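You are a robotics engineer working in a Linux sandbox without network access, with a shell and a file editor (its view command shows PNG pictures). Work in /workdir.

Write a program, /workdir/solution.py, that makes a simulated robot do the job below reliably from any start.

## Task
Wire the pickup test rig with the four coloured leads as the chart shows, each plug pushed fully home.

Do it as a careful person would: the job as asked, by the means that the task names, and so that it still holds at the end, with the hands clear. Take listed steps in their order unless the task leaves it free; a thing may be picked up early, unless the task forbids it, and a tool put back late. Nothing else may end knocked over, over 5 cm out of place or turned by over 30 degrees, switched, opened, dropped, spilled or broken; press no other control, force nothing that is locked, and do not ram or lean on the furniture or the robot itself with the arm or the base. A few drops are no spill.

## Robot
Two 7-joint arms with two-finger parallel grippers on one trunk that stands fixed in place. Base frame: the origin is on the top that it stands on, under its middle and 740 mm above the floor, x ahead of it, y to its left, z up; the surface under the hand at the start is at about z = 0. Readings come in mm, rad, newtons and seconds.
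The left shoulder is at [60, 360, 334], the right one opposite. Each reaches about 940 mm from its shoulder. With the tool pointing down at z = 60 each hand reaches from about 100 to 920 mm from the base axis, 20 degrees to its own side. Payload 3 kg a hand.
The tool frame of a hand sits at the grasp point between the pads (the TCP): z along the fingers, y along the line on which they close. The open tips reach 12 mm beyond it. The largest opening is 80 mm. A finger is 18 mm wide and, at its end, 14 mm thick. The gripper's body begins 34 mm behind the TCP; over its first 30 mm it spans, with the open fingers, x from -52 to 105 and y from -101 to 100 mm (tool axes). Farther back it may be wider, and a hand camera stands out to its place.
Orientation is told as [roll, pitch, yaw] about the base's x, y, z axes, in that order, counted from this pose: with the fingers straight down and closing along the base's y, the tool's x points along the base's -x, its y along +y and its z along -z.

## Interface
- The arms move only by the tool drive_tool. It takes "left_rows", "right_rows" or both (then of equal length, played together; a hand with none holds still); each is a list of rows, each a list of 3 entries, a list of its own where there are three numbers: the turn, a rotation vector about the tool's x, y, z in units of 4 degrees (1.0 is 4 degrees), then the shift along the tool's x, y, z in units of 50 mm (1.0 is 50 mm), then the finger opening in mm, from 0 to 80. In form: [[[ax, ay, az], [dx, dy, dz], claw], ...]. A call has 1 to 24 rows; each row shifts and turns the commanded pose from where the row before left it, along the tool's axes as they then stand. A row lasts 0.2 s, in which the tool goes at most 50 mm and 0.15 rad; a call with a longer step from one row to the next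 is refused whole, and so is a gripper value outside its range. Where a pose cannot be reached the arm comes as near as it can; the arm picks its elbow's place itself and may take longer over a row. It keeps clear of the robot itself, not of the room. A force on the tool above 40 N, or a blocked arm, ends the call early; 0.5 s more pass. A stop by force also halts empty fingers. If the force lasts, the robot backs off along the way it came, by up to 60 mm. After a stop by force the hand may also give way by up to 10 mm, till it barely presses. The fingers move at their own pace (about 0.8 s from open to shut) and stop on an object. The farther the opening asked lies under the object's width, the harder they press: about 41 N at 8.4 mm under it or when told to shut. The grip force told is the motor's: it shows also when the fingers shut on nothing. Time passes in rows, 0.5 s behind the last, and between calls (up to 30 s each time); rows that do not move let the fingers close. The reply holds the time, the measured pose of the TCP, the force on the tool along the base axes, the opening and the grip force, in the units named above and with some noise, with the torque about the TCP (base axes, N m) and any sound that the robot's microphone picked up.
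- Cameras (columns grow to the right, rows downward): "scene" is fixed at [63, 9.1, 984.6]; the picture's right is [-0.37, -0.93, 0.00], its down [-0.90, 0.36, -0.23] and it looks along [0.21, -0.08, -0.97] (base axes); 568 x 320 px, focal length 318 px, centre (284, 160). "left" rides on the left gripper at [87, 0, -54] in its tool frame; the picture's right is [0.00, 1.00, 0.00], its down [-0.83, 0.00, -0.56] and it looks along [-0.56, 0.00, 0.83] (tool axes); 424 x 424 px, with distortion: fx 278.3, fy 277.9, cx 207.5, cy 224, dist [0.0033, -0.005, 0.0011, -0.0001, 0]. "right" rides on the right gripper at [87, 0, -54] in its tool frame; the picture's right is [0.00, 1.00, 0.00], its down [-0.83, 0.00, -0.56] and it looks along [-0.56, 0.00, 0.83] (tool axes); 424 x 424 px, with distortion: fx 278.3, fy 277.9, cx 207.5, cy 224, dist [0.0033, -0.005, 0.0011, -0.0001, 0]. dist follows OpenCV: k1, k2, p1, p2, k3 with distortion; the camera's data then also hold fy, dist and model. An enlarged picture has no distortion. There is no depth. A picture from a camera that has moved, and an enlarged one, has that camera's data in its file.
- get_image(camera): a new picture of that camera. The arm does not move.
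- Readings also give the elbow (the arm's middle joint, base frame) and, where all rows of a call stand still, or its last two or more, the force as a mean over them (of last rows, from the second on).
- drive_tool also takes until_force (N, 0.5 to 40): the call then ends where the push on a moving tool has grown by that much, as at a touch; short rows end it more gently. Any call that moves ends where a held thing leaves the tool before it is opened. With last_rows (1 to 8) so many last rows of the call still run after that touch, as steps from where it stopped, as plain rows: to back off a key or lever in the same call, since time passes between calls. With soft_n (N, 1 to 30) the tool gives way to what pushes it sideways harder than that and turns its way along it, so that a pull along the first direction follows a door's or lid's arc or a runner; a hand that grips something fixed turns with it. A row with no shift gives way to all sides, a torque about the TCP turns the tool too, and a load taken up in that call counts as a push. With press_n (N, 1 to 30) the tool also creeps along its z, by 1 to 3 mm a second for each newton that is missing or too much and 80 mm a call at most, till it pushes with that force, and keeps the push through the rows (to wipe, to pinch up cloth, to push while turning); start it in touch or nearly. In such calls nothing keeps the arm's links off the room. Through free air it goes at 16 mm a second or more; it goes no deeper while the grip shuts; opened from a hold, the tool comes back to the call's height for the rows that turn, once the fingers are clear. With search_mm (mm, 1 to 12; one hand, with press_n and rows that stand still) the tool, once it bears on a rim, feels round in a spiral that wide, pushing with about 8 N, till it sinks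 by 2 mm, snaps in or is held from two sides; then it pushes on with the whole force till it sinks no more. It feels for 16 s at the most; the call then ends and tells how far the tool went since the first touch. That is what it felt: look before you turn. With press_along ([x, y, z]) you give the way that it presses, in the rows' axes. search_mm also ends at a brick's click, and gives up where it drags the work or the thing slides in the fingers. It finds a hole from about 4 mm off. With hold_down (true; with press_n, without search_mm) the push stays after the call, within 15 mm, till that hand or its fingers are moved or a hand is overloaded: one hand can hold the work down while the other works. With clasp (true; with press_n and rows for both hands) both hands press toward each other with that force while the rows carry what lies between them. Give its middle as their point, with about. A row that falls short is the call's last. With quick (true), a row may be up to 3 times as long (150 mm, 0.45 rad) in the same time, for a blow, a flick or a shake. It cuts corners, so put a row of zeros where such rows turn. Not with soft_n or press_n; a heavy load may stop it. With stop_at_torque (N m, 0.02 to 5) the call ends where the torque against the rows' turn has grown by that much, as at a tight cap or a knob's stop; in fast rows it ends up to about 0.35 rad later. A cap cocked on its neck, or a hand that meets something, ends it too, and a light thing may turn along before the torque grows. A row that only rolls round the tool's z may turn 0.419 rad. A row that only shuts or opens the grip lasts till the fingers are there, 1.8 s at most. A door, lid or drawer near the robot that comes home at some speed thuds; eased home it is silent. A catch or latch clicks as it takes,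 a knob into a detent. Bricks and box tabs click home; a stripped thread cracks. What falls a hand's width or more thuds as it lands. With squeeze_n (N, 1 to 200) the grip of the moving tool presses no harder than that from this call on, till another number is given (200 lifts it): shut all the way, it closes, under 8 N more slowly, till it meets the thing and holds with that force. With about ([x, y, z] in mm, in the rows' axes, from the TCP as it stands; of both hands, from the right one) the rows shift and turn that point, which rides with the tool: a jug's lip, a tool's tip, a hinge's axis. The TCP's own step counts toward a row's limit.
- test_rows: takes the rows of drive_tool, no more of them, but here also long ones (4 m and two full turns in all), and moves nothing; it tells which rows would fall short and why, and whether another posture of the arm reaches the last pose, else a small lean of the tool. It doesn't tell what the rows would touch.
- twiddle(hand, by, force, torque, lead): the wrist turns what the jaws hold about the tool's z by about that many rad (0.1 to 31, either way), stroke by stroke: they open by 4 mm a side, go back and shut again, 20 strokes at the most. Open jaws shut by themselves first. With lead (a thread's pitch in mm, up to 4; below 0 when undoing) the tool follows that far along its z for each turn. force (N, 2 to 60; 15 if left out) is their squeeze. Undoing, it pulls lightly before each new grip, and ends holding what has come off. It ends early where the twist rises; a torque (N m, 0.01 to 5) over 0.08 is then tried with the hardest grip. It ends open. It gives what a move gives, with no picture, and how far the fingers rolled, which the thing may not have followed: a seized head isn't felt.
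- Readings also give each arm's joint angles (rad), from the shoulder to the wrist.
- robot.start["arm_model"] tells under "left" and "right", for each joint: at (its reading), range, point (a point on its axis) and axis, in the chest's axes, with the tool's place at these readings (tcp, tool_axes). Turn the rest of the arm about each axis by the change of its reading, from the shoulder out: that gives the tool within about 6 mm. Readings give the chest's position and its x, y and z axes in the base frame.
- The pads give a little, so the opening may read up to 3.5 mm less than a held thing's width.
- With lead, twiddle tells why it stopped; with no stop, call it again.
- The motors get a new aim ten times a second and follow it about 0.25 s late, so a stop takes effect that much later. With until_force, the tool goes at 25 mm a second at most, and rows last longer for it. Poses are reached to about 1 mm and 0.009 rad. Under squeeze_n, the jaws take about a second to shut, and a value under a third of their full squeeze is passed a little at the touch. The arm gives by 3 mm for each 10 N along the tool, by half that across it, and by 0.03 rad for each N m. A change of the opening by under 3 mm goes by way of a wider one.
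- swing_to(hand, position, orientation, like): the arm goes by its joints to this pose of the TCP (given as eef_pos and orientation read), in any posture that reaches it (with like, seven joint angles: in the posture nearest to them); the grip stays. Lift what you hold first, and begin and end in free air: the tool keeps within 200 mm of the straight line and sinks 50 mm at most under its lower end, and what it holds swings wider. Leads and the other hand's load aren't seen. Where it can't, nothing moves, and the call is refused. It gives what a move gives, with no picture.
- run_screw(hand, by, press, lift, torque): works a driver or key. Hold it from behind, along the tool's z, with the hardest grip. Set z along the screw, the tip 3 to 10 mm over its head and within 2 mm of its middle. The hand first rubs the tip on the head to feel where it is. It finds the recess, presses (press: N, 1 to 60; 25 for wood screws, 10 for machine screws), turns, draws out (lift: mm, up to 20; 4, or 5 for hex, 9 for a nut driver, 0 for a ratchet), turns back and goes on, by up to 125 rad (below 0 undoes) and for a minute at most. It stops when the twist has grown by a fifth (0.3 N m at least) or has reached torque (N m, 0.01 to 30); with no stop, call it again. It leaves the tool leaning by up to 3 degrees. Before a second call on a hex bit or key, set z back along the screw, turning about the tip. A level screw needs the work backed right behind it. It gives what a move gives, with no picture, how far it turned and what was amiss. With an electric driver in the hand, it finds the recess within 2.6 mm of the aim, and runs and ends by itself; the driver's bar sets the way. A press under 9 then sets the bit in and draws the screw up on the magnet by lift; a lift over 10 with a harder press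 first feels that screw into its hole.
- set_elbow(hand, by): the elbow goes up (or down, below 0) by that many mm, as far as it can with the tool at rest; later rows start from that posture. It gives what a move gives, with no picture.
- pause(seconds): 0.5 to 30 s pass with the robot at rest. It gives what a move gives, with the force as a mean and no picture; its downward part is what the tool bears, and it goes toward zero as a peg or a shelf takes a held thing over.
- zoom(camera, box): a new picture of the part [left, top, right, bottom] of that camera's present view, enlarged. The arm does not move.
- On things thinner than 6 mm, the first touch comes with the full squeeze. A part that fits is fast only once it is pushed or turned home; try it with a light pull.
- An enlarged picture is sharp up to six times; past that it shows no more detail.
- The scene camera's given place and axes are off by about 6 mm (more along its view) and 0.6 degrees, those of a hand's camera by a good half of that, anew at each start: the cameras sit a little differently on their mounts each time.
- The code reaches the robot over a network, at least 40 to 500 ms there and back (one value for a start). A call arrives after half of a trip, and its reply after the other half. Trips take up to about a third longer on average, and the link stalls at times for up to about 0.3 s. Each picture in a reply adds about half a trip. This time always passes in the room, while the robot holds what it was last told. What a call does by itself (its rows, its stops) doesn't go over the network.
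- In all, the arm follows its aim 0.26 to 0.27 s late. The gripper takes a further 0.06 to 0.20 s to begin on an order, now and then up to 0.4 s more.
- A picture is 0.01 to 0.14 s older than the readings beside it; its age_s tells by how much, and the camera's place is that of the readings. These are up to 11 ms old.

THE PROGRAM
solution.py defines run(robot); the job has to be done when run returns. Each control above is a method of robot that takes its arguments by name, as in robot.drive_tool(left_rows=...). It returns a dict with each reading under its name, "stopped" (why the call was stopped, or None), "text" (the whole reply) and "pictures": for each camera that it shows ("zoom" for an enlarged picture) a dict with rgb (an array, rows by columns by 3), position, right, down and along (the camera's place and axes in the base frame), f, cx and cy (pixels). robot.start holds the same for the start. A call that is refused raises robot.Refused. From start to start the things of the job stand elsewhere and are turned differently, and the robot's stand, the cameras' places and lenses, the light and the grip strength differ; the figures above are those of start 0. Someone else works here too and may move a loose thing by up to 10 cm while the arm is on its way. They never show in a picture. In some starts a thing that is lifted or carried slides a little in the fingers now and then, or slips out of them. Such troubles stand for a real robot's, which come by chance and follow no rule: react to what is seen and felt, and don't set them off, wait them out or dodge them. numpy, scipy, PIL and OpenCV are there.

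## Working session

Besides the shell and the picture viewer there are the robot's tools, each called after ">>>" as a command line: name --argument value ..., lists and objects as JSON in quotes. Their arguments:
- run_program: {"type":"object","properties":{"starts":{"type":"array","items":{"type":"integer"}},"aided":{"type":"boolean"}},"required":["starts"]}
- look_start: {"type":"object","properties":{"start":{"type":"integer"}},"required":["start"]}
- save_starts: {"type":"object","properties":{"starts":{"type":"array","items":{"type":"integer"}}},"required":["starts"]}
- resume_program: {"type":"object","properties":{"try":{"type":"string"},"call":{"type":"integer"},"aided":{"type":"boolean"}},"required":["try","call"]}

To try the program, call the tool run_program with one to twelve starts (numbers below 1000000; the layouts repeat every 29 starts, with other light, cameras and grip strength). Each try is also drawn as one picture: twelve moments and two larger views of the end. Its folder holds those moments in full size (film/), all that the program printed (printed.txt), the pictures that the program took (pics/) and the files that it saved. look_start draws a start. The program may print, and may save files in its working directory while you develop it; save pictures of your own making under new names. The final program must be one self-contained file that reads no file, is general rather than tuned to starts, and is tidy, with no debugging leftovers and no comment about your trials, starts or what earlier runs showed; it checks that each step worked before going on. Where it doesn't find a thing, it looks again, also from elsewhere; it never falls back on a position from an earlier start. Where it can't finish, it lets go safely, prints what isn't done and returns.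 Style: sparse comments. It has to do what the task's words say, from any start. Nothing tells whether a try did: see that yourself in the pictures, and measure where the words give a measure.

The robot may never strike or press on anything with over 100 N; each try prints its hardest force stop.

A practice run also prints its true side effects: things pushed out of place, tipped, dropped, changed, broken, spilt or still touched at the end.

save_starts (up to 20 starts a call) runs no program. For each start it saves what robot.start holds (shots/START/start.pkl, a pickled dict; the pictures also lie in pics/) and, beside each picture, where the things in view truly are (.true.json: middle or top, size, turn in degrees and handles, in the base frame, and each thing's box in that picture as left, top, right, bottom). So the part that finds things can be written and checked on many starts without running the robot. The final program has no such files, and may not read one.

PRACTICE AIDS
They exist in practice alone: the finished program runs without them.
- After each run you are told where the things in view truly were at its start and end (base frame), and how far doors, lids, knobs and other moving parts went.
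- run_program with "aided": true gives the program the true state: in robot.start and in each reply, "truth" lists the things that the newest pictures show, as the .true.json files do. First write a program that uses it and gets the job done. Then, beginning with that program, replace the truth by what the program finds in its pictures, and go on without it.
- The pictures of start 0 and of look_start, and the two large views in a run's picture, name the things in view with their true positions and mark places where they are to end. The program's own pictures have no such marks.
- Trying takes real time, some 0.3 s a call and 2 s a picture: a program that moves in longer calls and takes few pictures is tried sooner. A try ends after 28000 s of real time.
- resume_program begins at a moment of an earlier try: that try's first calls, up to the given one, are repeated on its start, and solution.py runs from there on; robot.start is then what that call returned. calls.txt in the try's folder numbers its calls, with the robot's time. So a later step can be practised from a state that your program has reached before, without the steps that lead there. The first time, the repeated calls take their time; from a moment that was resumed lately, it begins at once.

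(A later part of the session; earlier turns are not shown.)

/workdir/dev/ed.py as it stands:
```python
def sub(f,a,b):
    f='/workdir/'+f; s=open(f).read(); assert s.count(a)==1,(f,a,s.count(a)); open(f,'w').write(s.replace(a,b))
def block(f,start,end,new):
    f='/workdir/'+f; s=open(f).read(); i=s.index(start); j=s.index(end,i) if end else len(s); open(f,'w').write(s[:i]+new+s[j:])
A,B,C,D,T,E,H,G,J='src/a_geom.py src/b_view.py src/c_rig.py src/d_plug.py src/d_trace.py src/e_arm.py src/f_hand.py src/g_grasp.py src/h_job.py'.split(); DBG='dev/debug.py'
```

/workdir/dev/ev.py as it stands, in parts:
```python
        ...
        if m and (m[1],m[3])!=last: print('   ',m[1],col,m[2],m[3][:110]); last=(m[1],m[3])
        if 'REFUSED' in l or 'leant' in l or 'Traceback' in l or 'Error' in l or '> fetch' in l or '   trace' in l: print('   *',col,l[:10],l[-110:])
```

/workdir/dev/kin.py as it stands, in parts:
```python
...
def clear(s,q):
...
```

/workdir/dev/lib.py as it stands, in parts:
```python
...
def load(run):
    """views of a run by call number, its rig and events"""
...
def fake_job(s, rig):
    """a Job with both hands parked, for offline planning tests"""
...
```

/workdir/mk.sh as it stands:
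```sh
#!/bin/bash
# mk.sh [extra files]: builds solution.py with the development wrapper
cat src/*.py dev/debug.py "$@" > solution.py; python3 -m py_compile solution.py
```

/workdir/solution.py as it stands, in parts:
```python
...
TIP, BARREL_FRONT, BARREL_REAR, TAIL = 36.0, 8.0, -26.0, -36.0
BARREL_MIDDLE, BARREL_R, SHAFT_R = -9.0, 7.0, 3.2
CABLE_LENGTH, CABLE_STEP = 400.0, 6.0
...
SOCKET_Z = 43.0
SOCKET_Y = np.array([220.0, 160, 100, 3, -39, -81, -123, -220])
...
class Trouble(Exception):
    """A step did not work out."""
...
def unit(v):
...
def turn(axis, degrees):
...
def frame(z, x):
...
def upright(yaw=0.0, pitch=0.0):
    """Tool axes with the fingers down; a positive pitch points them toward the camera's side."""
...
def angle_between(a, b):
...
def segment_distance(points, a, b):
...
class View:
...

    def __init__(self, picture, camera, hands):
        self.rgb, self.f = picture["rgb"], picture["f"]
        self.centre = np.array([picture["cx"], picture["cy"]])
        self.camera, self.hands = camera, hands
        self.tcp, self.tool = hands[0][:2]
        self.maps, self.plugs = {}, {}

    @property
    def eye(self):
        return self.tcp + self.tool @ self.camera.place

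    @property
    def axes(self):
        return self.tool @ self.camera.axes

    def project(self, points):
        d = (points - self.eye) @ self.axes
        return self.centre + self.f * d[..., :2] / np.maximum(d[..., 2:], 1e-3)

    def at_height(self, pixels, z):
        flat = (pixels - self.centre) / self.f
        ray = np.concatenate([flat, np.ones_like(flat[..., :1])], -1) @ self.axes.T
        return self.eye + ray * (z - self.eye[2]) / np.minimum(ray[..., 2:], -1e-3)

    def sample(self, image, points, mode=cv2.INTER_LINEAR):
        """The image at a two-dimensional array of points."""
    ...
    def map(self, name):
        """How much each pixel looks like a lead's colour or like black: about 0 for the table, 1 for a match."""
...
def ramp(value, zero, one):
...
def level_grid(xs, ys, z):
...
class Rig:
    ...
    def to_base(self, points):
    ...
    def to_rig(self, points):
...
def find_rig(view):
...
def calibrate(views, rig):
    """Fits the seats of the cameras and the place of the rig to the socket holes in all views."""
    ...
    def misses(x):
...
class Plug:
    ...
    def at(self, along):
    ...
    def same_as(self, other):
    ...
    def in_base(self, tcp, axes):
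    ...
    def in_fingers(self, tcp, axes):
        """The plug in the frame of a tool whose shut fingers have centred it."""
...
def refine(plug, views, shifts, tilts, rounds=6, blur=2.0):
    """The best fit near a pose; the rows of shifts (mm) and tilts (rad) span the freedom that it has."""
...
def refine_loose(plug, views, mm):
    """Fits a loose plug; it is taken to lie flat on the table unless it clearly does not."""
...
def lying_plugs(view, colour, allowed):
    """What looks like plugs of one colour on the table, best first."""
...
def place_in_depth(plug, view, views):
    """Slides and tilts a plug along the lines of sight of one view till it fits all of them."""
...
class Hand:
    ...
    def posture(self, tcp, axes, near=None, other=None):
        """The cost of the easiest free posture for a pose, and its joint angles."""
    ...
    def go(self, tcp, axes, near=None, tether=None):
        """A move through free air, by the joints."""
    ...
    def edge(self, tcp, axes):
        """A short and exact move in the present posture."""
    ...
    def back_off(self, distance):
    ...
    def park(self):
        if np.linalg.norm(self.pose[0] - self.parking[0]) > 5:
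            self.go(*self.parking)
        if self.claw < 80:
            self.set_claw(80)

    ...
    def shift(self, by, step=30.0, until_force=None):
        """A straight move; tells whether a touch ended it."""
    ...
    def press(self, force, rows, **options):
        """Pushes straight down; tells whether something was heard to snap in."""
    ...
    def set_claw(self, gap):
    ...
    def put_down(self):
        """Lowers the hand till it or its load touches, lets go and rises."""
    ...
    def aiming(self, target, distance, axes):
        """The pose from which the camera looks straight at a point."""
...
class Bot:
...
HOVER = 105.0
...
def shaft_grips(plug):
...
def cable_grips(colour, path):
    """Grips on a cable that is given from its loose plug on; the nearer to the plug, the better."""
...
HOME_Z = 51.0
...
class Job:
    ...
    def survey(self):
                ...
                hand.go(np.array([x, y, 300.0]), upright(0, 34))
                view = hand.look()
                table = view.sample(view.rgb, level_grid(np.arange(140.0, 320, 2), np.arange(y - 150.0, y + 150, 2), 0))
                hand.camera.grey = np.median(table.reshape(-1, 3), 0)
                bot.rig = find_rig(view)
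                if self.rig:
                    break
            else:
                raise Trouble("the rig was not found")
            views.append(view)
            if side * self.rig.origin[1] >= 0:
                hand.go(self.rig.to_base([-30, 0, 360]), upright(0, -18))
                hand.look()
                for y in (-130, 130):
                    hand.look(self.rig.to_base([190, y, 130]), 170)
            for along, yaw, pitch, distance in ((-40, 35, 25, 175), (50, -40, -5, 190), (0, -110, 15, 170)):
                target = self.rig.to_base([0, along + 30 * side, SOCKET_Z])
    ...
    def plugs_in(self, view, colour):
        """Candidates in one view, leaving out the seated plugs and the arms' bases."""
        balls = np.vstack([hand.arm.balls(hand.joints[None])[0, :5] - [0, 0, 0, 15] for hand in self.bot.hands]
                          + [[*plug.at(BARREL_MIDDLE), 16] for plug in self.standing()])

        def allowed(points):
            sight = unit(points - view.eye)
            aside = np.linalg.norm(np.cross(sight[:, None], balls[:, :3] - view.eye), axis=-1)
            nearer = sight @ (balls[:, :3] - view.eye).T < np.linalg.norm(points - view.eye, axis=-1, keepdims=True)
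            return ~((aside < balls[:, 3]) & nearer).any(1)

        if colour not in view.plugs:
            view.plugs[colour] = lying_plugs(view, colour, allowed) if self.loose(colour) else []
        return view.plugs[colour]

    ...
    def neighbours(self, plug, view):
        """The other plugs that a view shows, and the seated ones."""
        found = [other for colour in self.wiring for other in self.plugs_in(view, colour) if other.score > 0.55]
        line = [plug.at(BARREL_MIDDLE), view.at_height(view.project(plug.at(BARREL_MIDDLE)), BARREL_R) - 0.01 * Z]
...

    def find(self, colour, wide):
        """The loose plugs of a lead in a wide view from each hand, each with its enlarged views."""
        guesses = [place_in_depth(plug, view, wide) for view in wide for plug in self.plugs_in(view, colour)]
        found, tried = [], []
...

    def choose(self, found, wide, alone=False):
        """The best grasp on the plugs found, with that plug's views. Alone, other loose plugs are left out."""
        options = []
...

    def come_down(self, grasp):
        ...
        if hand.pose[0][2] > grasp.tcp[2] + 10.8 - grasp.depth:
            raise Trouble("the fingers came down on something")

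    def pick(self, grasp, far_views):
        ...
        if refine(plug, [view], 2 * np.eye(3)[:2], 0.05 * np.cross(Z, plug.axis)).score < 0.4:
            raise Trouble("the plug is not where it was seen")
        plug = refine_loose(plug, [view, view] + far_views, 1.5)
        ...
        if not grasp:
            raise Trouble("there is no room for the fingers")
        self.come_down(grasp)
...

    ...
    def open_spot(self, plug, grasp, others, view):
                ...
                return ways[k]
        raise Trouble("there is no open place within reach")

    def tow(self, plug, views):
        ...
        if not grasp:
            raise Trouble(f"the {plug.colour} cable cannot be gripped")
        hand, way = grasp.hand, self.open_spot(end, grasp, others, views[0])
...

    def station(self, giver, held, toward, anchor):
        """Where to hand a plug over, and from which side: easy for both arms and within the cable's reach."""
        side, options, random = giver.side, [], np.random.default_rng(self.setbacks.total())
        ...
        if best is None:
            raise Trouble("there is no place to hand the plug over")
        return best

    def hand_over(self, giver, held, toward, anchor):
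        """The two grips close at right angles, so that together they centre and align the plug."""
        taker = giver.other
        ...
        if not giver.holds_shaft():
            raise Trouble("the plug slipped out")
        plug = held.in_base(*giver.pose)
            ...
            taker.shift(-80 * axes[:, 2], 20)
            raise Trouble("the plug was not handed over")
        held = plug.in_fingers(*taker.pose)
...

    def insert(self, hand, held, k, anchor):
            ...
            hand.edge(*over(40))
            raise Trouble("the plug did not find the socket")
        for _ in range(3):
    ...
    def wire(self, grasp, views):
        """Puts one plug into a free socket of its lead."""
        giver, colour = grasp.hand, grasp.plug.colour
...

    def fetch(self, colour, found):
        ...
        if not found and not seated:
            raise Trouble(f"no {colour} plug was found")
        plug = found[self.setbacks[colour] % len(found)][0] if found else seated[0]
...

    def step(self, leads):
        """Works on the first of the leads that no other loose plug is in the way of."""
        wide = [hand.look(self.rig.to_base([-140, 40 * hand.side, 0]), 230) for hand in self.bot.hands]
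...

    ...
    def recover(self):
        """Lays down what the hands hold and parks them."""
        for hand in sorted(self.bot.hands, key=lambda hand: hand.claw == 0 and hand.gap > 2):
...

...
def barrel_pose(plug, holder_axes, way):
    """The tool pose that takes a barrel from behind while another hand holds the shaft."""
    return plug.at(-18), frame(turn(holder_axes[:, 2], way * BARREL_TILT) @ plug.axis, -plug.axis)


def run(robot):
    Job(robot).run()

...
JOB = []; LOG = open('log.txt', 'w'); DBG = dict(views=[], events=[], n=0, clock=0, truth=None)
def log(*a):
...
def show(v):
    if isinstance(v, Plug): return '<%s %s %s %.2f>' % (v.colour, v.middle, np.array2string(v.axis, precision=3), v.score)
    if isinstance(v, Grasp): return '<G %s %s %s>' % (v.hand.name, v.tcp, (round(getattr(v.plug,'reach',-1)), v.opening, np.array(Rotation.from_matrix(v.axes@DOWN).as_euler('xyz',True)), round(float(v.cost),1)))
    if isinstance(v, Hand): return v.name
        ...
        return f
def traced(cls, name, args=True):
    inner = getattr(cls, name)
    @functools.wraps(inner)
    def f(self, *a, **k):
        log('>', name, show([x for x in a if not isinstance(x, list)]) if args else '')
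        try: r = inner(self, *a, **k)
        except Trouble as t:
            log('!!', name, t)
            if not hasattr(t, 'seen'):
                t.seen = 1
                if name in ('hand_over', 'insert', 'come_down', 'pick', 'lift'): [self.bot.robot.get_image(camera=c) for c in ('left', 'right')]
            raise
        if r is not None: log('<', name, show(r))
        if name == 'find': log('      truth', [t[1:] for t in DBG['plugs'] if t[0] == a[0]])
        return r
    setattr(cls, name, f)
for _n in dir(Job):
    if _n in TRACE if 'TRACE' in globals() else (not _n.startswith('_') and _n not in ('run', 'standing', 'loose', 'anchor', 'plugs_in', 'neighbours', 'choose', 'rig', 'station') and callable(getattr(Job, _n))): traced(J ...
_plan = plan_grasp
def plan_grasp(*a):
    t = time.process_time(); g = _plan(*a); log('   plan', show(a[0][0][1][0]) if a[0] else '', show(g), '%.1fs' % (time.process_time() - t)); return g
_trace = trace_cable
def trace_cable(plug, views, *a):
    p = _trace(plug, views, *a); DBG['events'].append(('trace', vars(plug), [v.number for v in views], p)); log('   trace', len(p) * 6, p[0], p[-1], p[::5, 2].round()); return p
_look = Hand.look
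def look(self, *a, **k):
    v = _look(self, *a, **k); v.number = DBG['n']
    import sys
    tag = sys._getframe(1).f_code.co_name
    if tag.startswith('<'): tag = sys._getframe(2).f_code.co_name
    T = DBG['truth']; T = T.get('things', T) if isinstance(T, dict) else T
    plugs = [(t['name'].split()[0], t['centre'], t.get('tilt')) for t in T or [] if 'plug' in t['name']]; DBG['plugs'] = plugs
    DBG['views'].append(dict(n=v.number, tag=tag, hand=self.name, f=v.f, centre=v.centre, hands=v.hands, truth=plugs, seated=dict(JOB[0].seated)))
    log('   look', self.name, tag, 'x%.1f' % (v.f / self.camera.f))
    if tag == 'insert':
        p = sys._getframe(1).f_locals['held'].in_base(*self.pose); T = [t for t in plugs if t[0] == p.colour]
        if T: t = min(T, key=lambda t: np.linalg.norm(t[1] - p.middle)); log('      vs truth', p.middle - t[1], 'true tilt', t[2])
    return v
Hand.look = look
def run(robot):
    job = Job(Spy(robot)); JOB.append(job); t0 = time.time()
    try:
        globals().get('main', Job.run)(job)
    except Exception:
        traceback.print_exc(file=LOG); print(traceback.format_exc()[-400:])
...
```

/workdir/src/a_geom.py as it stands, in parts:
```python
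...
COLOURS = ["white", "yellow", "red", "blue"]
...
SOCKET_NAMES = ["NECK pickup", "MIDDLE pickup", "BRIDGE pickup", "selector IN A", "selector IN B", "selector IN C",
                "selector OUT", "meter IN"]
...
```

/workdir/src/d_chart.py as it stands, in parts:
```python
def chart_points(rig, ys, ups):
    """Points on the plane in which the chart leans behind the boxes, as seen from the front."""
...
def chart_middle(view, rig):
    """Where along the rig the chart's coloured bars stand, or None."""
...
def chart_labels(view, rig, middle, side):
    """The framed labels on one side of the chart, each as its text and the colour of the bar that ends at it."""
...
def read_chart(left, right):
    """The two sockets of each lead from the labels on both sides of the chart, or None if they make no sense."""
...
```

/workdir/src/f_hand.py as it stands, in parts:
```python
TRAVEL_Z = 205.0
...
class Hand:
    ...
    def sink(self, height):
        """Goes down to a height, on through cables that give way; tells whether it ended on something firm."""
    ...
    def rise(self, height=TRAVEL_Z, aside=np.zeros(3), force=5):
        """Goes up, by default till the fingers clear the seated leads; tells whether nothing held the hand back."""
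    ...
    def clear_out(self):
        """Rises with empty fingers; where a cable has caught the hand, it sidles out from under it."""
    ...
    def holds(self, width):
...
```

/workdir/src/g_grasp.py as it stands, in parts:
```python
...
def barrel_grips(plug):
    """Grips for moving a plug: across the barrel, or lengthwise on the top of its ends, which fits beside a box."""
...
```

```bash
cd /workdir && cat > src/h_job.py <<'E'


BARREL_TILT, SEAT_DEPTH = 23.0, 28.0
# How a plug may be offered: the giver's lean, yaw and roll, and the side from which the taker comes.
OFFERS = [(15, 60, -15, -1), (15, 60, -30, -1), (15, 30, 0, -1), (15, 30, 15, -1), (60, -60, 30, 1)]


def barrel_pose(plug, holder_axes, way):
    """The tool pose that takes a barrel from behind while another hand holds the shaft."""
    return plug.at(-18), frame(turn(holder_axes[:, 2], way * BARREL_TILT) @ plug.axis, -plug.axis)


def by_barrel(colour):
    """A plug in the frame of a tool that has taken it from behind."""
    axis = turn(Y, -BARREL_TILT) @ Z
    return Plug(colour, 18 * axis, axis)


class Bench:
    """What is known of the rig and the leads, and the ways to find out more."""

    def __init__(self, robot):
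        self.bot = Bot(robot)
        self.wiring, self.seated, self.serves = {}, {}, {}
        self.tried, self.high = set(), {}

    @property
    def rig(self):
        return self.bot.rig

    def view_rig(self, hand, attempt):
        """Finds the rig roughly and takes pictures of its sockets from several sides."""
        side = hand.side
        for x, y in ((400, -60 + 70 * side), (400, -60), (470, -60), (330, -60), (400, -200), (400, 100)):
            hand.go(np.array([x, y, 300.0 + 40 * attempt]), upright(0, 34))
            views = [hand.look()]
            table = level_grid(np.arange(140.0, 320, 2), np.arange(y - 150.0, y + 150, 2), 0)
            hand.camera.grey = np.median(views[0].sample(views[0].rgb, table).reshape(-1, 3), 0)
            self.bot.rig = find_rig(views[0]) or self.rig
            if self.rig:
                break
        else:
            raise Trouble("the rig was not found")
        for along, yaw, pitch, distance in ((-40, 35, 25, 175), (50, -40, -5, 190), (0, -110, 15, 170)):
            target = self.rig.to_base([0, along + (30 + 50 * attempt) * side, SOCKET_Z])
            poses = [hand.aiming(target, distance + more, upright(yaw * side, pitch)) for more in (0, 25, 50)]
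            with contextlib.suppress(Trouble):
                hand.go(*min(poses, key=lambda pose: hand.posture(*pose)[0] + pose[0][2] / 15))
                views.append(hand.look(target, 105))
        hand.park()
        return views + [hand.look(self.rig.to_base([0, along, SOCKET_Z]), 110) for along in (-110, 130)]

    def locate_rig(self):
        views = []
        for attempt in range(3):
            for hand in self.bot.hands:
                with contextlib.suppress(Trouble):
                    views += self.view_rig(hand, attempt)
                hand.park()
            rig = self.rig and calibrate(views, self.rig)
            if rig:
                break
        else:
            raise Trouble("the sockets of the rig were not found")
        self.bot.rig = rig
        for hand in self.bot.hands:
            self.serves[hand] = [k for k in range(len(SOCKET_Y)) if all(
                hand.posture(*self.over(k, by_barrel(None), height))[0] < 4 for height in (115, -SEAT_DEPTH))]

    def learn_wiring(self):
        for hand in (self.bot.right, self.bot.left):
            middle = 0.0
            for back, height, elsewhere in ((30, 360, -140), (30, 360, 140), (10, 390, 0), (60, 340, 0)):
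                with contextlib.suppress(Trouble):
                    hand.go(self.rig.to_base([-back, middle, height]), upright(self.rig.yaw, -18))
                    seen = chart_middle(hand.look(), self.rig)
                    if seen is not None and abs(seen - middle) < 30:
                        halves = chart_points(self.rig, seen + np.array([125, -125]), [150])[0]
                        self.wiring = read_chart(*(chart_labels(hand.look(half, 150), self.rig, seen, side)
                                                   for half, side in zip(halves, (1, -1)))) or {}
                    middle = elsewhere if seen is None else seen
                if self.wiring:
                    return hand.park()
            hand.park()
        raise Trouble("the chart could not be read")

    def home(self, k):
        colour = next(colour for colour, sockets in self.wiring.items() if k in sockets)
        return Plug(colour, self.rig.sockets[k] * [1, 1, 0] + HOME_Z * Z, -Z)

    def over(self, k, held, height):
        """The tool pose that has a held plug upright, with its tip this high over a socket."""
        axes = upright(self.rig.yaw, np.degrees(np.arctan2(-held.axis[0], held.axis[2])))
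        return self.rig.sockets[k] + height * Z - axes @ held.at(TIP), axes

    def free(self, colour):
        return [k for k in self.wiring[colour] if k not in self.seated]

    def anchor(self, colour):
        """Where the cable leaves a seated plug of a lead, or None."""
        return next((plug.at(TAIL) for plug in self.seated.values() if plug.colour == colour), None)

    def givers(self, colour):
        return [hand for hand in self.bot.hands if set(self.free(colour)) & set(self.serves[hand.other])]

    def look_at_socket(self, k):
        """How high the plug in a socket stands as seen from close by, or None."""
        hand, home = self.bot.left if self.rig.sockets[k][1] > -60 else self.bot.right, self.home(k)
        height = None
        for yaw in (0, -100 * hand.side):
            if height is None:
                with contextlib.suppress(Trouble):
                    hand.go(*hand.aiming(home.at(BARREL_REAR), 280, upright(yaw)))
                    height = standing_height(home, [hand.look(home.middle, 50)])
        hand.park()
        return height

    def inspect(self):
        """Looks which of the plugs put in so far are there, and which of those stand too high."""
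        self.high = {}
        for box in ([0, 1, 2], [3, 4, 5, 6], [7]):
            if self.tried.intersection(box):
                sockets = self.rig.sockets[box]
                views = [hand.look(sockets.mean(0) + 20 * Z, np.ptp(sockets[:, 1]) / 2 + 40) for hand in self.bot.hands]
                for k in self.tried.intersection(box):
                    height = standing_height(self.home(k), views)
                    if (height is None) == (k in self.seated) or (height or 0) > 0.5:
                        height = self.look_at_socket(k)
                    self.seated.pop(k, None)
                    if height is not None:
                        self.seated[k] = self.home(k)
                        if height > 0.5:
                            self.high[k] = height

    def plugs_in(self, view, colour):
        """Candidates in one view, leaving out the seated plugs and the arms' bases."""
        balls = np.vstack([hand.arm.balls(hand.joints[None])[0, :5] - [0, 0, 0, 15] for hand in self.bot.hands]
                          + [[*plug.at(BARREL_MIDDLE), 16] for plug in self.seated.values()])

        def allowed(points):
            sight = unit(points - view.eye)
            aside = np.linalg.norm(np.cross(sight[:, None], balls[:, :3] - view.eye), axis=-1)
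            nearer = sight @ (balls[:, :3] - view.eye).T < np.linalg.norm(points - view.eye, axis=-1, keepdims=True)
            return ~((aside < balls[:, 3]) & nearer).any(1)

        if colour not in view.plugs:
            view.plugs[colour] = lying_plugs(view, colour, allowed) if self.free(colour) else []
        return view.plugs[colour]

    def neighbours(self, plug, view):
        """The other plugs that a view shows, and the seated ones."""
        found = [other for colour in COLOURS for other in self.plugs_in(view, colour) if other.score > 0.55]
        line = [plug.at(BARREL_MIDDLE), view.at_height(view.project(plug.at(BARREL_MIDDLE)), BARREL_R) - 0.01 * Z]
        found = [other for other in found if segment_distance(other.at(BARREL_MIDDLE), *line) > 11]
        return found + list(self.seated.values())

    def find(self, colour, wide):
        """The loose plugs of a lead in a wide view from each hand, each with its enlarged views."""
        guesses = [place_in_depth(plug, view, wide, self.rig) for view in wide for plug in self.plugs_in(view, colour)]
        found, tried, count = [], list(self.seated.values()), len(self.free(colour))
        for guess in sorted(guesses, key=lambda plug: -plug.score)[:8]:
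            sure = sum(plug.score > 0.75 for plug, _ in found)
            if sure < count and not any(guess.same_as(other) for other in tried):
                views = [hand.look(guess.middle, 50) for hand in self.bot.hands]
                plug = refine_loose(guess, views, self.rig, 2.5)
                known = [other for other, _ in found] + list(self.seated.values())
                if plug.score > 0.5 and abs(plug.axis[2]) < 0.85 and not any(plug.same_as(other) for other in known):
                    found.append((plug, views))
                tried += [guess, plug]
        found.sort(key=lambda item: -item[0].score)
        return [item for item in found[:count] if item[0].score > found[0][0].score - 0.2]


class Job(Bench):
    def __init__(self, robot):
        super().__init__(robot)
        self.misses = []
        self.setbacks = collections.Counter()

    def choose(self, found, wide, alone=False):
        """The best grasp on the plugs found, with that plug's views. Alone, other loose plugs are left out."""
        options = []
        for plug, views in found:
            view = min(wide, key=lambda view: np.linalg.norm((view.eye - plug.middle)[:2]))
            hands = [hand for hand in self.givers(plug.colour)
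                     if not any(by is hand and plug.same_as(missed) for by, missed in self.misses)]
            others = list(self.seated.values()) if alone else self.neighbours(plug, view)
            grasp = plan_grasp(shaft_grips(plug), hands, others, view)
            if grasp and grasp.cost < 8 + 2 * self.setbacks[plug.colour]:
                # The plug that lies nearer to the boxes goes first, so that the easier one is left.
                options.append((grasp.cost + min(self.rig.distance(plug.middle), 90) / 30, grasp, views))
        return min(options, key=lambda option: option[0])[1:] if options else None

    def hover(self, grasp):
        """Brings the fingers over a grip, and straight down for the last part, so as not to sweep through cables."""
        hand = grasp.hand
        tcp, axes = hand.aim
        if np.linalg.norm((tcp - grasp.tcp)[:2]) > 20 or angle_between(axes, grasp.axes) > 20:
            hand.clear_out()
            hand.go(grasp.tcp + max(TRAVEL_Z - grasp.tcp[2], HOVER) * Z, grasp.axes, grasp.joints)
        if hand.claw != grasp.opening:
            hand.set_claw(grasp.opening)
        if hand.aim[0][2] > grasp.tcp[2] + HOVER + 20:
            hand.edge(grasp.tcp + HOVER * Z, grasp.axes)

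    def look_again(self, grasp, far_views, grips):
        """Looks at a plug from right above it and plans the grasp anew."""
        hand, plug = grasp.hand, grasp.plug
        self.hover(grasp)
        view = hand.look(plug.middle, 75)
        if refine(plug, [view], 2 * np.eye(3)[:2], 0.05 * np.cross(Z, plug.axis)).score < 0.4:
            raise Trouble("the plug is not where it was seen")
        plug = refine_loose(plug, [view, view] + far_views, self.rig, 1.5)
        plug = refine(plug, [view], np.eye(3)[:2], 0.03 * np.cross(Z, plug.axis), 4, 1.3)
        grasp = plan_grasp(grips(plug), [hand], self.neighbours(plug, view), view)
        if not grasp:
            raise Trouble("there is no room for the fingers")
        return grasp

    def take(self, grasp):
        hand = grasp.hand
        self.hover(grasp)
        hand.edge(grasp.tcp + 17 * Z, grasp.axes)
        touched = hand.sink(grasp.tcp[2])
        if (touched or hand.force[2] > 2) and not grasp.lengthwise:
            hand.shift(0.8 * Z)
        if hand.pose[0][2] > grasp.tcp[2] + grasp.leeway:
            raise Trouble("the fingers came down on something")
        hand.set_claw(grasp.grip.width - 5 if grasp.lengthwise else 0)
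        if not hand.holds(grasp.grip.width):
            hand.set_claw(grasp.opening)
            raise Trouble("the fingers did not close on what they should")

    def lift(self, hand, colour):
        anchor = self.anchor(colour)
        toward = np.zeros(3) if anchor is None else (anchor - hand.aim[0]) * [1, 1, 0]
        slack = unit(toward) * np.clip(np.linalg.norm(toward) - 230, 0, 80)
        force = min(5 + 2 * self.setbacks[colour], 11)
        if not (hand.rise(130, force=force) and hand.rise(aside=slack, force=force)):
            hand.put_down()
            raise Trouble("the lead is caught")

    def open_spot(self, plug, grasp, view):
        """How far to carry what a grasp holds so that the plug comes to lie where it can be picked up."""
        spots = level_grid(self.rig.origin[0] - np.arange(110.0, 211, 25), np.arange(-275.0, 151, 25), 7).reshape(-1, 3)
        others, anchor = self.neighbours(plug, view), self.anchor(plug.colour)
        ways = (spots - plug.middle) * [1, 1, 0]
        lengths = np.linalg.norm(ways, axis=1)
        around = spots[:, None] + level_grid(*[np.arange(-40.0, 41, 4)] * 2, 0).reshape(-1, 3)
        cost = lengths / 70 + np.maximum(45 - lengths, 0) / 5 + np.maximum(230 - spots[:, 0], 0) / 50
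        cost += sum(15 * ramp(view.sample(view.map(colour), around), 0.3, 0.8).mean(1)
                    for colour in COLOURS if colour != plug.colour)
        cost += sum(np.maximum(55 - other.distance(spots), 0) / 12 for other in others)
        cost += sum(np.maximum(165 - other.distance(spots), 0) / 50 for other in self.seated.values())
        if anchor is not None:
            span = np.linalg.norm(grasp.tcp + ways - anchor, axis=1)
            cost += np.maximum(span + grasp.grip.reach + 90 - CABLE_LENGTH, 0) / 15
        reachable = [k for k in np.argsort(cost)[:20]
                     if grasp.hand.posture(grasp.tcp + ways[k], grasp.axes, grasp.joints)[0] < 12]
        for k in reachable[:10]:
            moved = Plug(plug.colour, spots[k], plug.axis * [1, 1, 0])
            later = plan_grasp(shaft_grips(moved), self.givers(plug.colour), others, view)
            if later and later.cost < 6:
                return ways[k]
        if not reachable:
            raise Trouble("there is no open place within reach")
        return ways[reachable[0]]

    def carry(self, grasp, plug, way):
        hand = grasp.hand
        self.take(grasp)
        # A move away from the boxes leads out from under the seated cables and may stay low.
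        low = way[0] < -0.7 * np.linalg.norm(way) and self.rig.to_rig(plug.middle)[0] < -30
        if hand.rise(grasp.tcp[2] + 20 if low else TRAVEL_Z):
            hand.shift(way, 10, until_force=5)
        hand.sink(grasp.tcp[2] - grasp.plug.middle[2] + BARREL_R + 1)
        hand.set_claw(grasp.opening)

    def relocate(self, plug, close, wide):
        """Moves a plug into the open: by its barrel, else by its cable, traced from it or from its seated mate."""
        view, seated = wide[0], plug in self.seated.values()
        others = self.neighbours(plug, view)
        grasp = plan_grasp(barrel_grips(plug), self.bot.hands, others, view) if close else None
        if grasp and grasp.cost < 12 and self.setbacks[plug.colour] % 3 < 2:
            way = self.open_spot(plug, grasp, view)
            return self.carry(self.look_again(grasp, close, barrel_grips), plug, way)
        path = trace_cable(plug, wide, self.rig, CABLE_LENGTH if seated else 220)
        grasp = plan_grasp(cable_grips(plug.colour, path[:10:-1] if seated else path), self.bot.hands,
                           others + [plug], view)
        if not grasp:
            raise Trouble(f"the {plug.colour} cable cannot be gripped")
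        if seated:
            plug = Plug(plug.colour, path[-1], path[-1] - path[-3])
        self.carry(grasp, plug, self.open_spot(plug, grasp, view))

    def station(self, giver, held, toward):
        """Where to hand a plug over, and from which side: easy for both arms and within the cable's reach."""
        side, options, random = giver.side, [], np.random.default_rng(self.setbacks.total())
        anchor = self.anchor(held.colour)
        for back, y, (lean, yaw, roll, way) in itertools.product((130, 170), range(-200, 101, 50), OFFERS):
            pose = (np.array([self.rig.origin[0] - back, y, 235.0]),
                    turn(Z, yaw * side) @ turn(Y, roll) @ upright(-90 * side, -lean))
            cost = abs(y - toward) / 120 + max(0, 250 - pose[0][0]) / 80
            if anchor is not None:
                span = np.linalg.norm(held.in_base(*pose).at(TAIL - 50) - anchor - 50 * Z)
                cost += (max(0, span - 200) / 35) ** 2
            options.append((cost + random.uniform(0, min(self.setbacks[held.colour], 2)), pose, way * side))
        best, bound = None, np.inf
        for cost, pose, way in sorted(options, key=lambda option: option[0]):
            if cost + 0.4 > bound:
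                break
            strain, joints = giver.posture(*pose)
            if cost + strain < bound:
                goal, axes = barrel_pose(held.in_base(*pose), pose[1], way)
                cost += strain + giver.other.posture(goal - 70 * axes[:, 2], axes, other=joints)[0]
                if cost < bound:
                    best, bound = (pose, way), cost
        if best is None:
            raise Trouble("there is no place to hand the plug over")
        return best

    def hand_over(self, giver, held, toward):
        """The two grips close at right angles, so that together they centre and align the plug."""
        taker = giver.other
        pose, way = self.station(giver, held, toward)
        giver.go(*pose, tether=self.anchor(held.colour))
        if not giver.holds(2 * SHAFT_R):
            raise Trouble("the plug slipped out")
        plug = held.in_base(*giver.pose)
        goal, axes = barrel_pose(plug, giver.pose[1], way)
        taker.go(goal - 70 * axes[:, 2], axes)
        taker.set_claw(38)
        taker.edge(goal - 40 * axes[:, 2], axes)
        taker.shift(40 * axes[:, 2], 5, until_force=8)
        if (goal - taker.pose[0]) @ axes[:, 2] < 5:
            taker.set_claw(0)
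        if not taker.holds(2 * BARREL_R):
            taker.set_claw(38)
            taker.shift(-80 * axes[:, 2], 20)
            raise Trouble("the plug was not handed over")
        held = plug.in_fingers(*taker.pose)
        giver.set_claw(36)
        taker.shift(-80 * axes[:, 2], 20)
        giver.park()
        return held

    def depth(self, hand, held):
        return SOCKET_Z - held.in_base(*hand.pose).at(TIP)[2]

    def push_home(self, hand, held, k, snapped=False):
        """Presses till the plug snaps in, with a new grip if it jams, and lets go."""
        for tries_left in (2, 1, 0):
            snapped |= hand.press(18, 14, soft_n=1)
            hand.set_claw(20)
            if snapped or not tries_left:
                break
            hand.edge(*self.over(k, held, -min(self.depth(hand, held), 18)))
            hand.set_claw(0)
        self.tried.add(k)
        self.seated[k] = self.home(k)
        hand.back_off(35)
        hand.rise(aside=-25 * X)

    def insert(self, hand, held, k):
        hand.go(*self.over(k, held, 115), tether=self.anchor(held.colour))
        if not hand.holds(2 * BARREL_R):
            raise Trouble("the plug slipped out")
        hand.edge(*self.over(k, held, 40))
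        hand.edge(*self.over(k, held, 6))
        hand.shift(-20 * Z, 4, until_force=5)
        snapped = self.depth(hand, held) < 7 and hand.press(16, 10, search_mm=7)
        if self.depth(hand, held) < 7:
            hand.edge(*self.over(k, held, 40))
            raise Trouble("the plug did not find the socket")
        self.push_home(hand, held, k, snapped)

    def reseat(self, k):
        """Takes a plug that stands high in its socket by the barrel and pushes it home."""
        held = by_barrel(self.seated[k].colour)
        tcp, axes = self.over(k, held, max(self.high[k], 5) - SEAT_DEPTH)
        hands = [hand for hand in self.bot.hands if k in self.serves[hand]]
        hand = hands[self.setbacks[k] % len(hands)]
        hand.go(tcp - 35 * axes[:, 2] + 110 * Z, axes)
        hand.set_claw(24)
        hand.edge(tcp - 35 * axes[:, 2], axes)
        hand.shift(35 * axes[:, 2], 5, until_force=8)
        hand.set_claw(0)
        if not hand.holds(2 * BARREL_R):
            hand.set_claw(24)
            hand.back_off(35)
            raise Trouble("the seated plug could not be gripped")
        self.push_home(hand, held, k)

    def wire(self, grasp, views):
        """Puts one plug into a free socket of its lead."""
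        giver, colour = grasp.hand, grasp.plug.colour
        try:
            grasp = self.look_again(grasp, views, shaft_grips)
            self.take(grasp)
        except Trouble:
            self.misses.append((giver, grasp.plug))
            raise
        held = grasp.plug.in_fingers(*giver.pose)
        k = min(set(self.free(colour)) & set(self.serves[giver.other]),
                key=lambda k: abs(self.rig.sockets[k][1] - grasp.plug.at(TAIL - 60)[1]))
        self.lift(giver, colour)
        held = self.hand_over(giver, held, (grasp.tcp[1] + self.rig.sockets[k][1]) / 2)
        self.insert(giver.other, held, k)

    def fetch(self, colour, found):
        """Looks for a lead from elsewhere; takes a plug if that shows a way, else moves one into the open."""
        if found:
            x, y = self.rig.origin[0] - 110, np.mean([plug.middle[1] for plug, _ in found])
        else:
            places = [(-110, self.rig.sockets[self.wiring[colour], 1].mean()), (-50, -330), (-180, -60), (-50, 150)]
            ahead, y = places[self.setbacks[colour] % len(places)]
            x = self.rig.origin[0] + ahead
        hand = self.bot.left if y > -60 else self.bot.right
        hand.go(np.array([max(x + 30, 280), np.clip(y, -260, 200), 330]), upright(0, 20))
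        wide = [hand.look(np.array([x, y, 0]), 260), hand.other.look()]
        found = self.find(colour, wide) or found
        mates = [plug for plug in self.seated.values() if plug.colour == colour]
        if not found and not (mates and self.setbacks[colour] > 1):
            raise Trouble(f"no {colour} plug was found")
        plug, close = found[self.setbacks[colour] % len(found)] if found else (mates[0], None)
        target, radius = (plug.at(TAIL - 40), 170) if found else (plug.middle - 60 * X, 230)
        views = [hand.look(target, radius), hand.other.look(target, radius)]
        hand.park()
        choice = self.choose(found, wide[:1])
        if choice:
            return self.wire(*choice)
        self.misses.clear()
        self.relocate(plug, close, views + [hand.look(target, radius)])
        self.setbacks[colour] += 1

    def step(self, leads):
        """Works on the first of the leads that no other loose plug is in the way of."""
        wide = [hand.look(self.rig.to_base([-140, 40 * hand.side, 0]), 230) for hand in self.bot.hands]
        try:
            for colour in leads:
                found = self.find(colour, wide)
                choice = self.choose(found, wide)
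                if choice or not self.choose(found, wide, alone=True):
                    break
            if choice:
                self.wire(*choice)
            else:
                self.fetch(colour, found)
        except Trouble:
            self.setbacks[colour] += 1
        self.recover(colour)

    def lay_down(self, hand, colour):
        if hand.rise():
            tcp, anchor = hand.aim[0], self.anchor(colour)
            poses = [(np.array([self.rig.origin[0] - back, y, 60.0]), upright(yaw, -25 * hand.holds(2 * BARREL_R)))
                     for back in (130, 170) for y in (-170, -90, -10, 70) for yaw in range(-135, 181, 45)]
            near = tcp if anchor is None else anchor
            spot, axes = min(poses, key=lambda pose: hand.posture(*pose)[0] + np.linalg.norm(pose[0] - near) / 100)
            hand.go(spot * [1, 1, 0] + TRAVEL_Z * Z, axes, hand.posture(spot, axes)[1], anchor)
        hand.put_down()

    def recover(self, colour=None):
        """Lays down what the hands hold and parks them."""
        for attempt in range(5):
            with contextlib.suppress(Trouble):
                for hand in sorted(self.bot.hands, key=lambda hand: hand.loaded):
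                    if attempt and not hand.parked:
                        hand.aim = hand.pose
                        hand.shift(40 * unit(Z + hand.side * Y - hand.aim[1][:, 2]), 10, until_force=8)
                    if hand.loaded and attempt < 3:
                        self.lay_down(hand, colour)
                    elif hand.loaded:
                        hand.put_down()
                    hand.park()
                return
        raise Trouble("the arms could not get clear")

    def run(self):
        for hand in self.bot.hands:
            hand.claw = 80.0
            hand.shift(np.array([-20, 0, max(10, 380 - hand.pose[0][2])]), 45)
            hand.park()
        self.locate_rig()
        self.learn_wiring()
        for _ in range(50):
            high = [k for k in self.high if self.setbacks[k] < 3]
            leads = [colour for colour in COLOURS if self.free(colour) and self.setbacks[colour] < 10]
            if high:
                with contextlib.suppress(Trouble):
                    self.reseat(high[0])
                self.setbacks[high[0]] += 1
                self.recover()
            elif leads:
                self.step(sorted(leads, key=lambda colour: self.setbacks[colour] // 4))
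            else:
                break
            self.inspect()

    def report(self):
        missing = [f"the {colour} plug in {SOCKET_NAMES[k]}" for colour, sockets in self.wiring.items()
                   for k in sockets if k not in self.seated or k in self.high]
        if not self.wiring:
            print("Not done: no lead is wired.")
        else:
            print(f"Not done: {', '.join(missing)}." if missing else "All plugs are home.")


def run(robot):
    job = Job(robot)
    try:
        job.run()
    except Trouble as trouble:
        print(f"Stopped: {trouble}.")
        with contextlib.suppress(Trouble):
            job.recover()
    job.report()
E
python3 - <<'E'
exec(open('dev/ed.py').read())
sub(H,'''    @property
    def other(self):''','''    @property
    def loaded(self):
        return self.gap > self.claw + 1.5

    @property
    def parked(self):
        return np.linalg.norm(self.pose[0] - self.parking[0]) < 5

    @property
    def other(self):''')
sub(H,"        if np.linalg.norm(self.pose[0] - self.parking[0]) > 5:\n","        if not self.parked:\n")
block(DBG,"def traced","def run(robot)",'''def traced(cls, name, args=True):
    inner = getattr(cls, name)
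    @functools.wraps(inner)
    def f(self, *a, **k):
        log('>', name, show([x for x in a if not isinstance(x, list)]) if args else '')
        try: r = inner(self, *a, **k)
        except Trouble as t:
            log('!!', name, t)
            if not hasattr(t, 'seen'):
                t.seen = 1
                if name in ('hand_over', 'insert', 'take', 'look_again', 'lift', 'reseat'): [self.bot.robot.get_image(camera=c) for c in ('left', 'right')]
            raise
        if r is not None: log('<', name, show(r)[:400] if name != 'view_rig' else '')
        if name == 'find': log('      truth', [t[1:] for t in DBG['plugs'] if t[0] == a[0]])
        if name == 'learn_wiring': log('   wiring', self.wiring, [v for v in self.serves.values()])
        if name == 'inspect': log('   seated', sorted(self.seated), self.high)
        return r
    setattr(cls, name, f)
for _n in 'view_rig learn_wiring look_at_socket inspect find look_again take lift open_spot carry relocate hand_over push_home insert reseat wire fetch step lay_down'.split(): traced(Job, _n)
_plan = plan_grasp
def plan_grasp(*a):
    t = time.process_time(); g = _plan(*a); log('   plan', show(a[0][0][1][0]) if a[0] else '', show(g), '%.1fs' % (time.process_time() - t)); return g
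_trace = trace_cable
def trace_cable(plug, views, *a):
    p = _trace(plug, views, *a); DBG['events'].append(('trace', vars(plug), [v.number for v in views], p)); log('   trace', len(p) * 6, p[0], p[-1], p[::5, 2].round()); return p
_height = standing_height
def standing_height(home, views):
    h = _height(home, views); T = [t[1][2] for t in DBG['plugs'] if t[0] == home.colour and np.linalg.norm((t[1] - home.middle)[:2]) < 6]
    log('   height', home.colour, round(home.middle[1]), show(h), T); return h
_look = Hand.look
def look(self, *a, **k):
    v = _look(self, *a, **k); v.number = DBG['n']
    import sys
    tag = sys._getframe(1).f_code.co_name
    if tag.startswith('<'): tag = sys._getframe(2).f_code.co_name
    T = DBG['truth']; T = T.get('things', T) if isinstance(T, dict) else T
    plugs = [(t['name'].split()[0], t['centre'], t.get('tilt')) for t in T or [] if 'plug' in t['name']]; DBG['plugs'] = plugs
    DBG['views'].append(dict(n=v.number, tag=tag, hand=self.name, f=v.f, centre=v.centre, hands=v.hands, truth=plugs, seated={k: p.colour for k, p in JOB[0].seated.items()}))
    log('   look', self.name, tag, 'x%.1f' % (v.f / self.camera.f))
    return v
Hand.look = look
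''')
sub(DBG,"(round(getattr(v.plug,'reach',-1)), v.opening,","(v.grip.width, v.grip.reach, v.opening,")
sub(DBG,'''        globals().get('main', Job.run)(job)
''','''        globals().get('main', Job.run)(job); job.report(); print(dict(job.setbacks))
''')
E
sed -i "s/or '> fetch' in l or/or '> fetch' in l or '> reseat' in l or '> look_at' in l or '> carry' in l or 'pop' in l or 'thud' in l or 'passed its limit' in l or/" dev/ev.py
./mk.sh; python3 -m pyflakes solution.py 2>/dev/null | head
cat > dev/t20.py <<'E'
exec(open('/workdir/dev/lib.py').read())
R=collections.defaultdict(list); N=collections.Counter()
W={"white": (7, 6), "yellow": (1, 5), "blue": (3, 2), "red": (0, 4)}
for s in (0,2,7,8,13,16,17,21):
    V,rig,E=load(f'022_start{s}')
    ks=[k for k in V if V[k].meta['tag']=='step']
    for a,b in zip(ks[::2],ks[1::2]):
        for col,kk in W.items():
            for k in kk:
                home=Plug(col,rig.sockets[k]*[1,1,0]+51*Z,-Z)
                T=[t for t in V[a].meta['truth']+V[b].meta['truth'] if t[0]==col and np.linalg.norm(np.array(t[1])-home.middle)<3]
                h=standing_height(home,[V[a],V[b]])
                if T and h is not None: R[k].append(h)
                else: N[(k,bool(T),h is not None)]+=1
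for k in range(8): print(k,len(R[k]),np.percentile(R[k],[0,10,50,90,100]))
print(N)
job=fake_job(0,Rig(410,-70,0)); print(by_barrel(None).middle,by_barrel(None).axis)
for p in (Plug('yellow',np.array([358,-31,7.]),[-0.25,-0.97,0]),Plug('yellow',np.array([370,60,7.]),[0,-1,0]),Plug('red',np.array([120,-40,7.]),[-.76,-.65,0]),Plug('yellow',np.array([437,-262,52.]),[-.64,.76,0])):
    for gr in (shaft_grips,barrel_grips):
        g=plan_grasp(gr(p),job.bot.hands,[],V[ks[0]]); print(g and (g.hand.name,g.grip[1:],g.tcp,g.cost,g.leeway))
E
python3 dev/t20.py
```

```text
0 15 [-3.09 -2.99 -1.84 -1.11  0.17]
1 48 [-2.42 -2.15 -1.27 -0.17  0.58]
2 26 [-3.29 -2.54 -1.6   0.22  0.47]
3 37 [-3.09 -2.76 -1.38 -0.12  0.43]
4 7 [-2.78 -2.78 -2.03 -1.71 -1.53]
5 29 [-3.58 -3.38 -2.53 -1.03 -0.58]
6 75 [-4.03 -3.11 -1.99 -0.37  0.21]
7 75 [-4.95 -3.61 -2.21 -0.79 -0.17]
Counter({(4, False, False): 84, (0, False, False): 76, (2, False, False): 65, (5, False, False): 62, (3, False, False): 54, (1, False, False): 43, (7, False, False): 16, (6, False, False): 16})
[-7.03  0.   16.57] [-0.39  0.    0.92]
None
('right', (-9.0, 14.0, 26, 1, 0, 0, 0, 0), array([360.25, -22.28,  13.4 ]), np.float64(5.8154019173643405), np.float64(4.4000000000054005))
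None
('right', (-9.0, 34.0, 44, 1, 90, 0, 0, 0), array([365. ,  69. ,  23.1]), np.float64(5.376634024122081), 1.5)
None
('right', (-9.0, 34.0, 44, 1, 90, 0, 0, 0), array([128.79, -36.43,  23.1 ]), np.float64(7.044523835757178), 1.5)
None
('right', (-9.0, 34.0, 44, 1, 90, 0, 0, 0), array([ 442.8 , -268.88,   68.1 ]), np.float64(14.54801742477622), 1.5)
```

```bash
cd /workdir && sed -i 's/(height or 0) > 0.5/(height or 0) > 1/; s/if height > 0.5:/if height > 1:/' src/h_job.py && ./mk.sh
```

```text
(no output)
```

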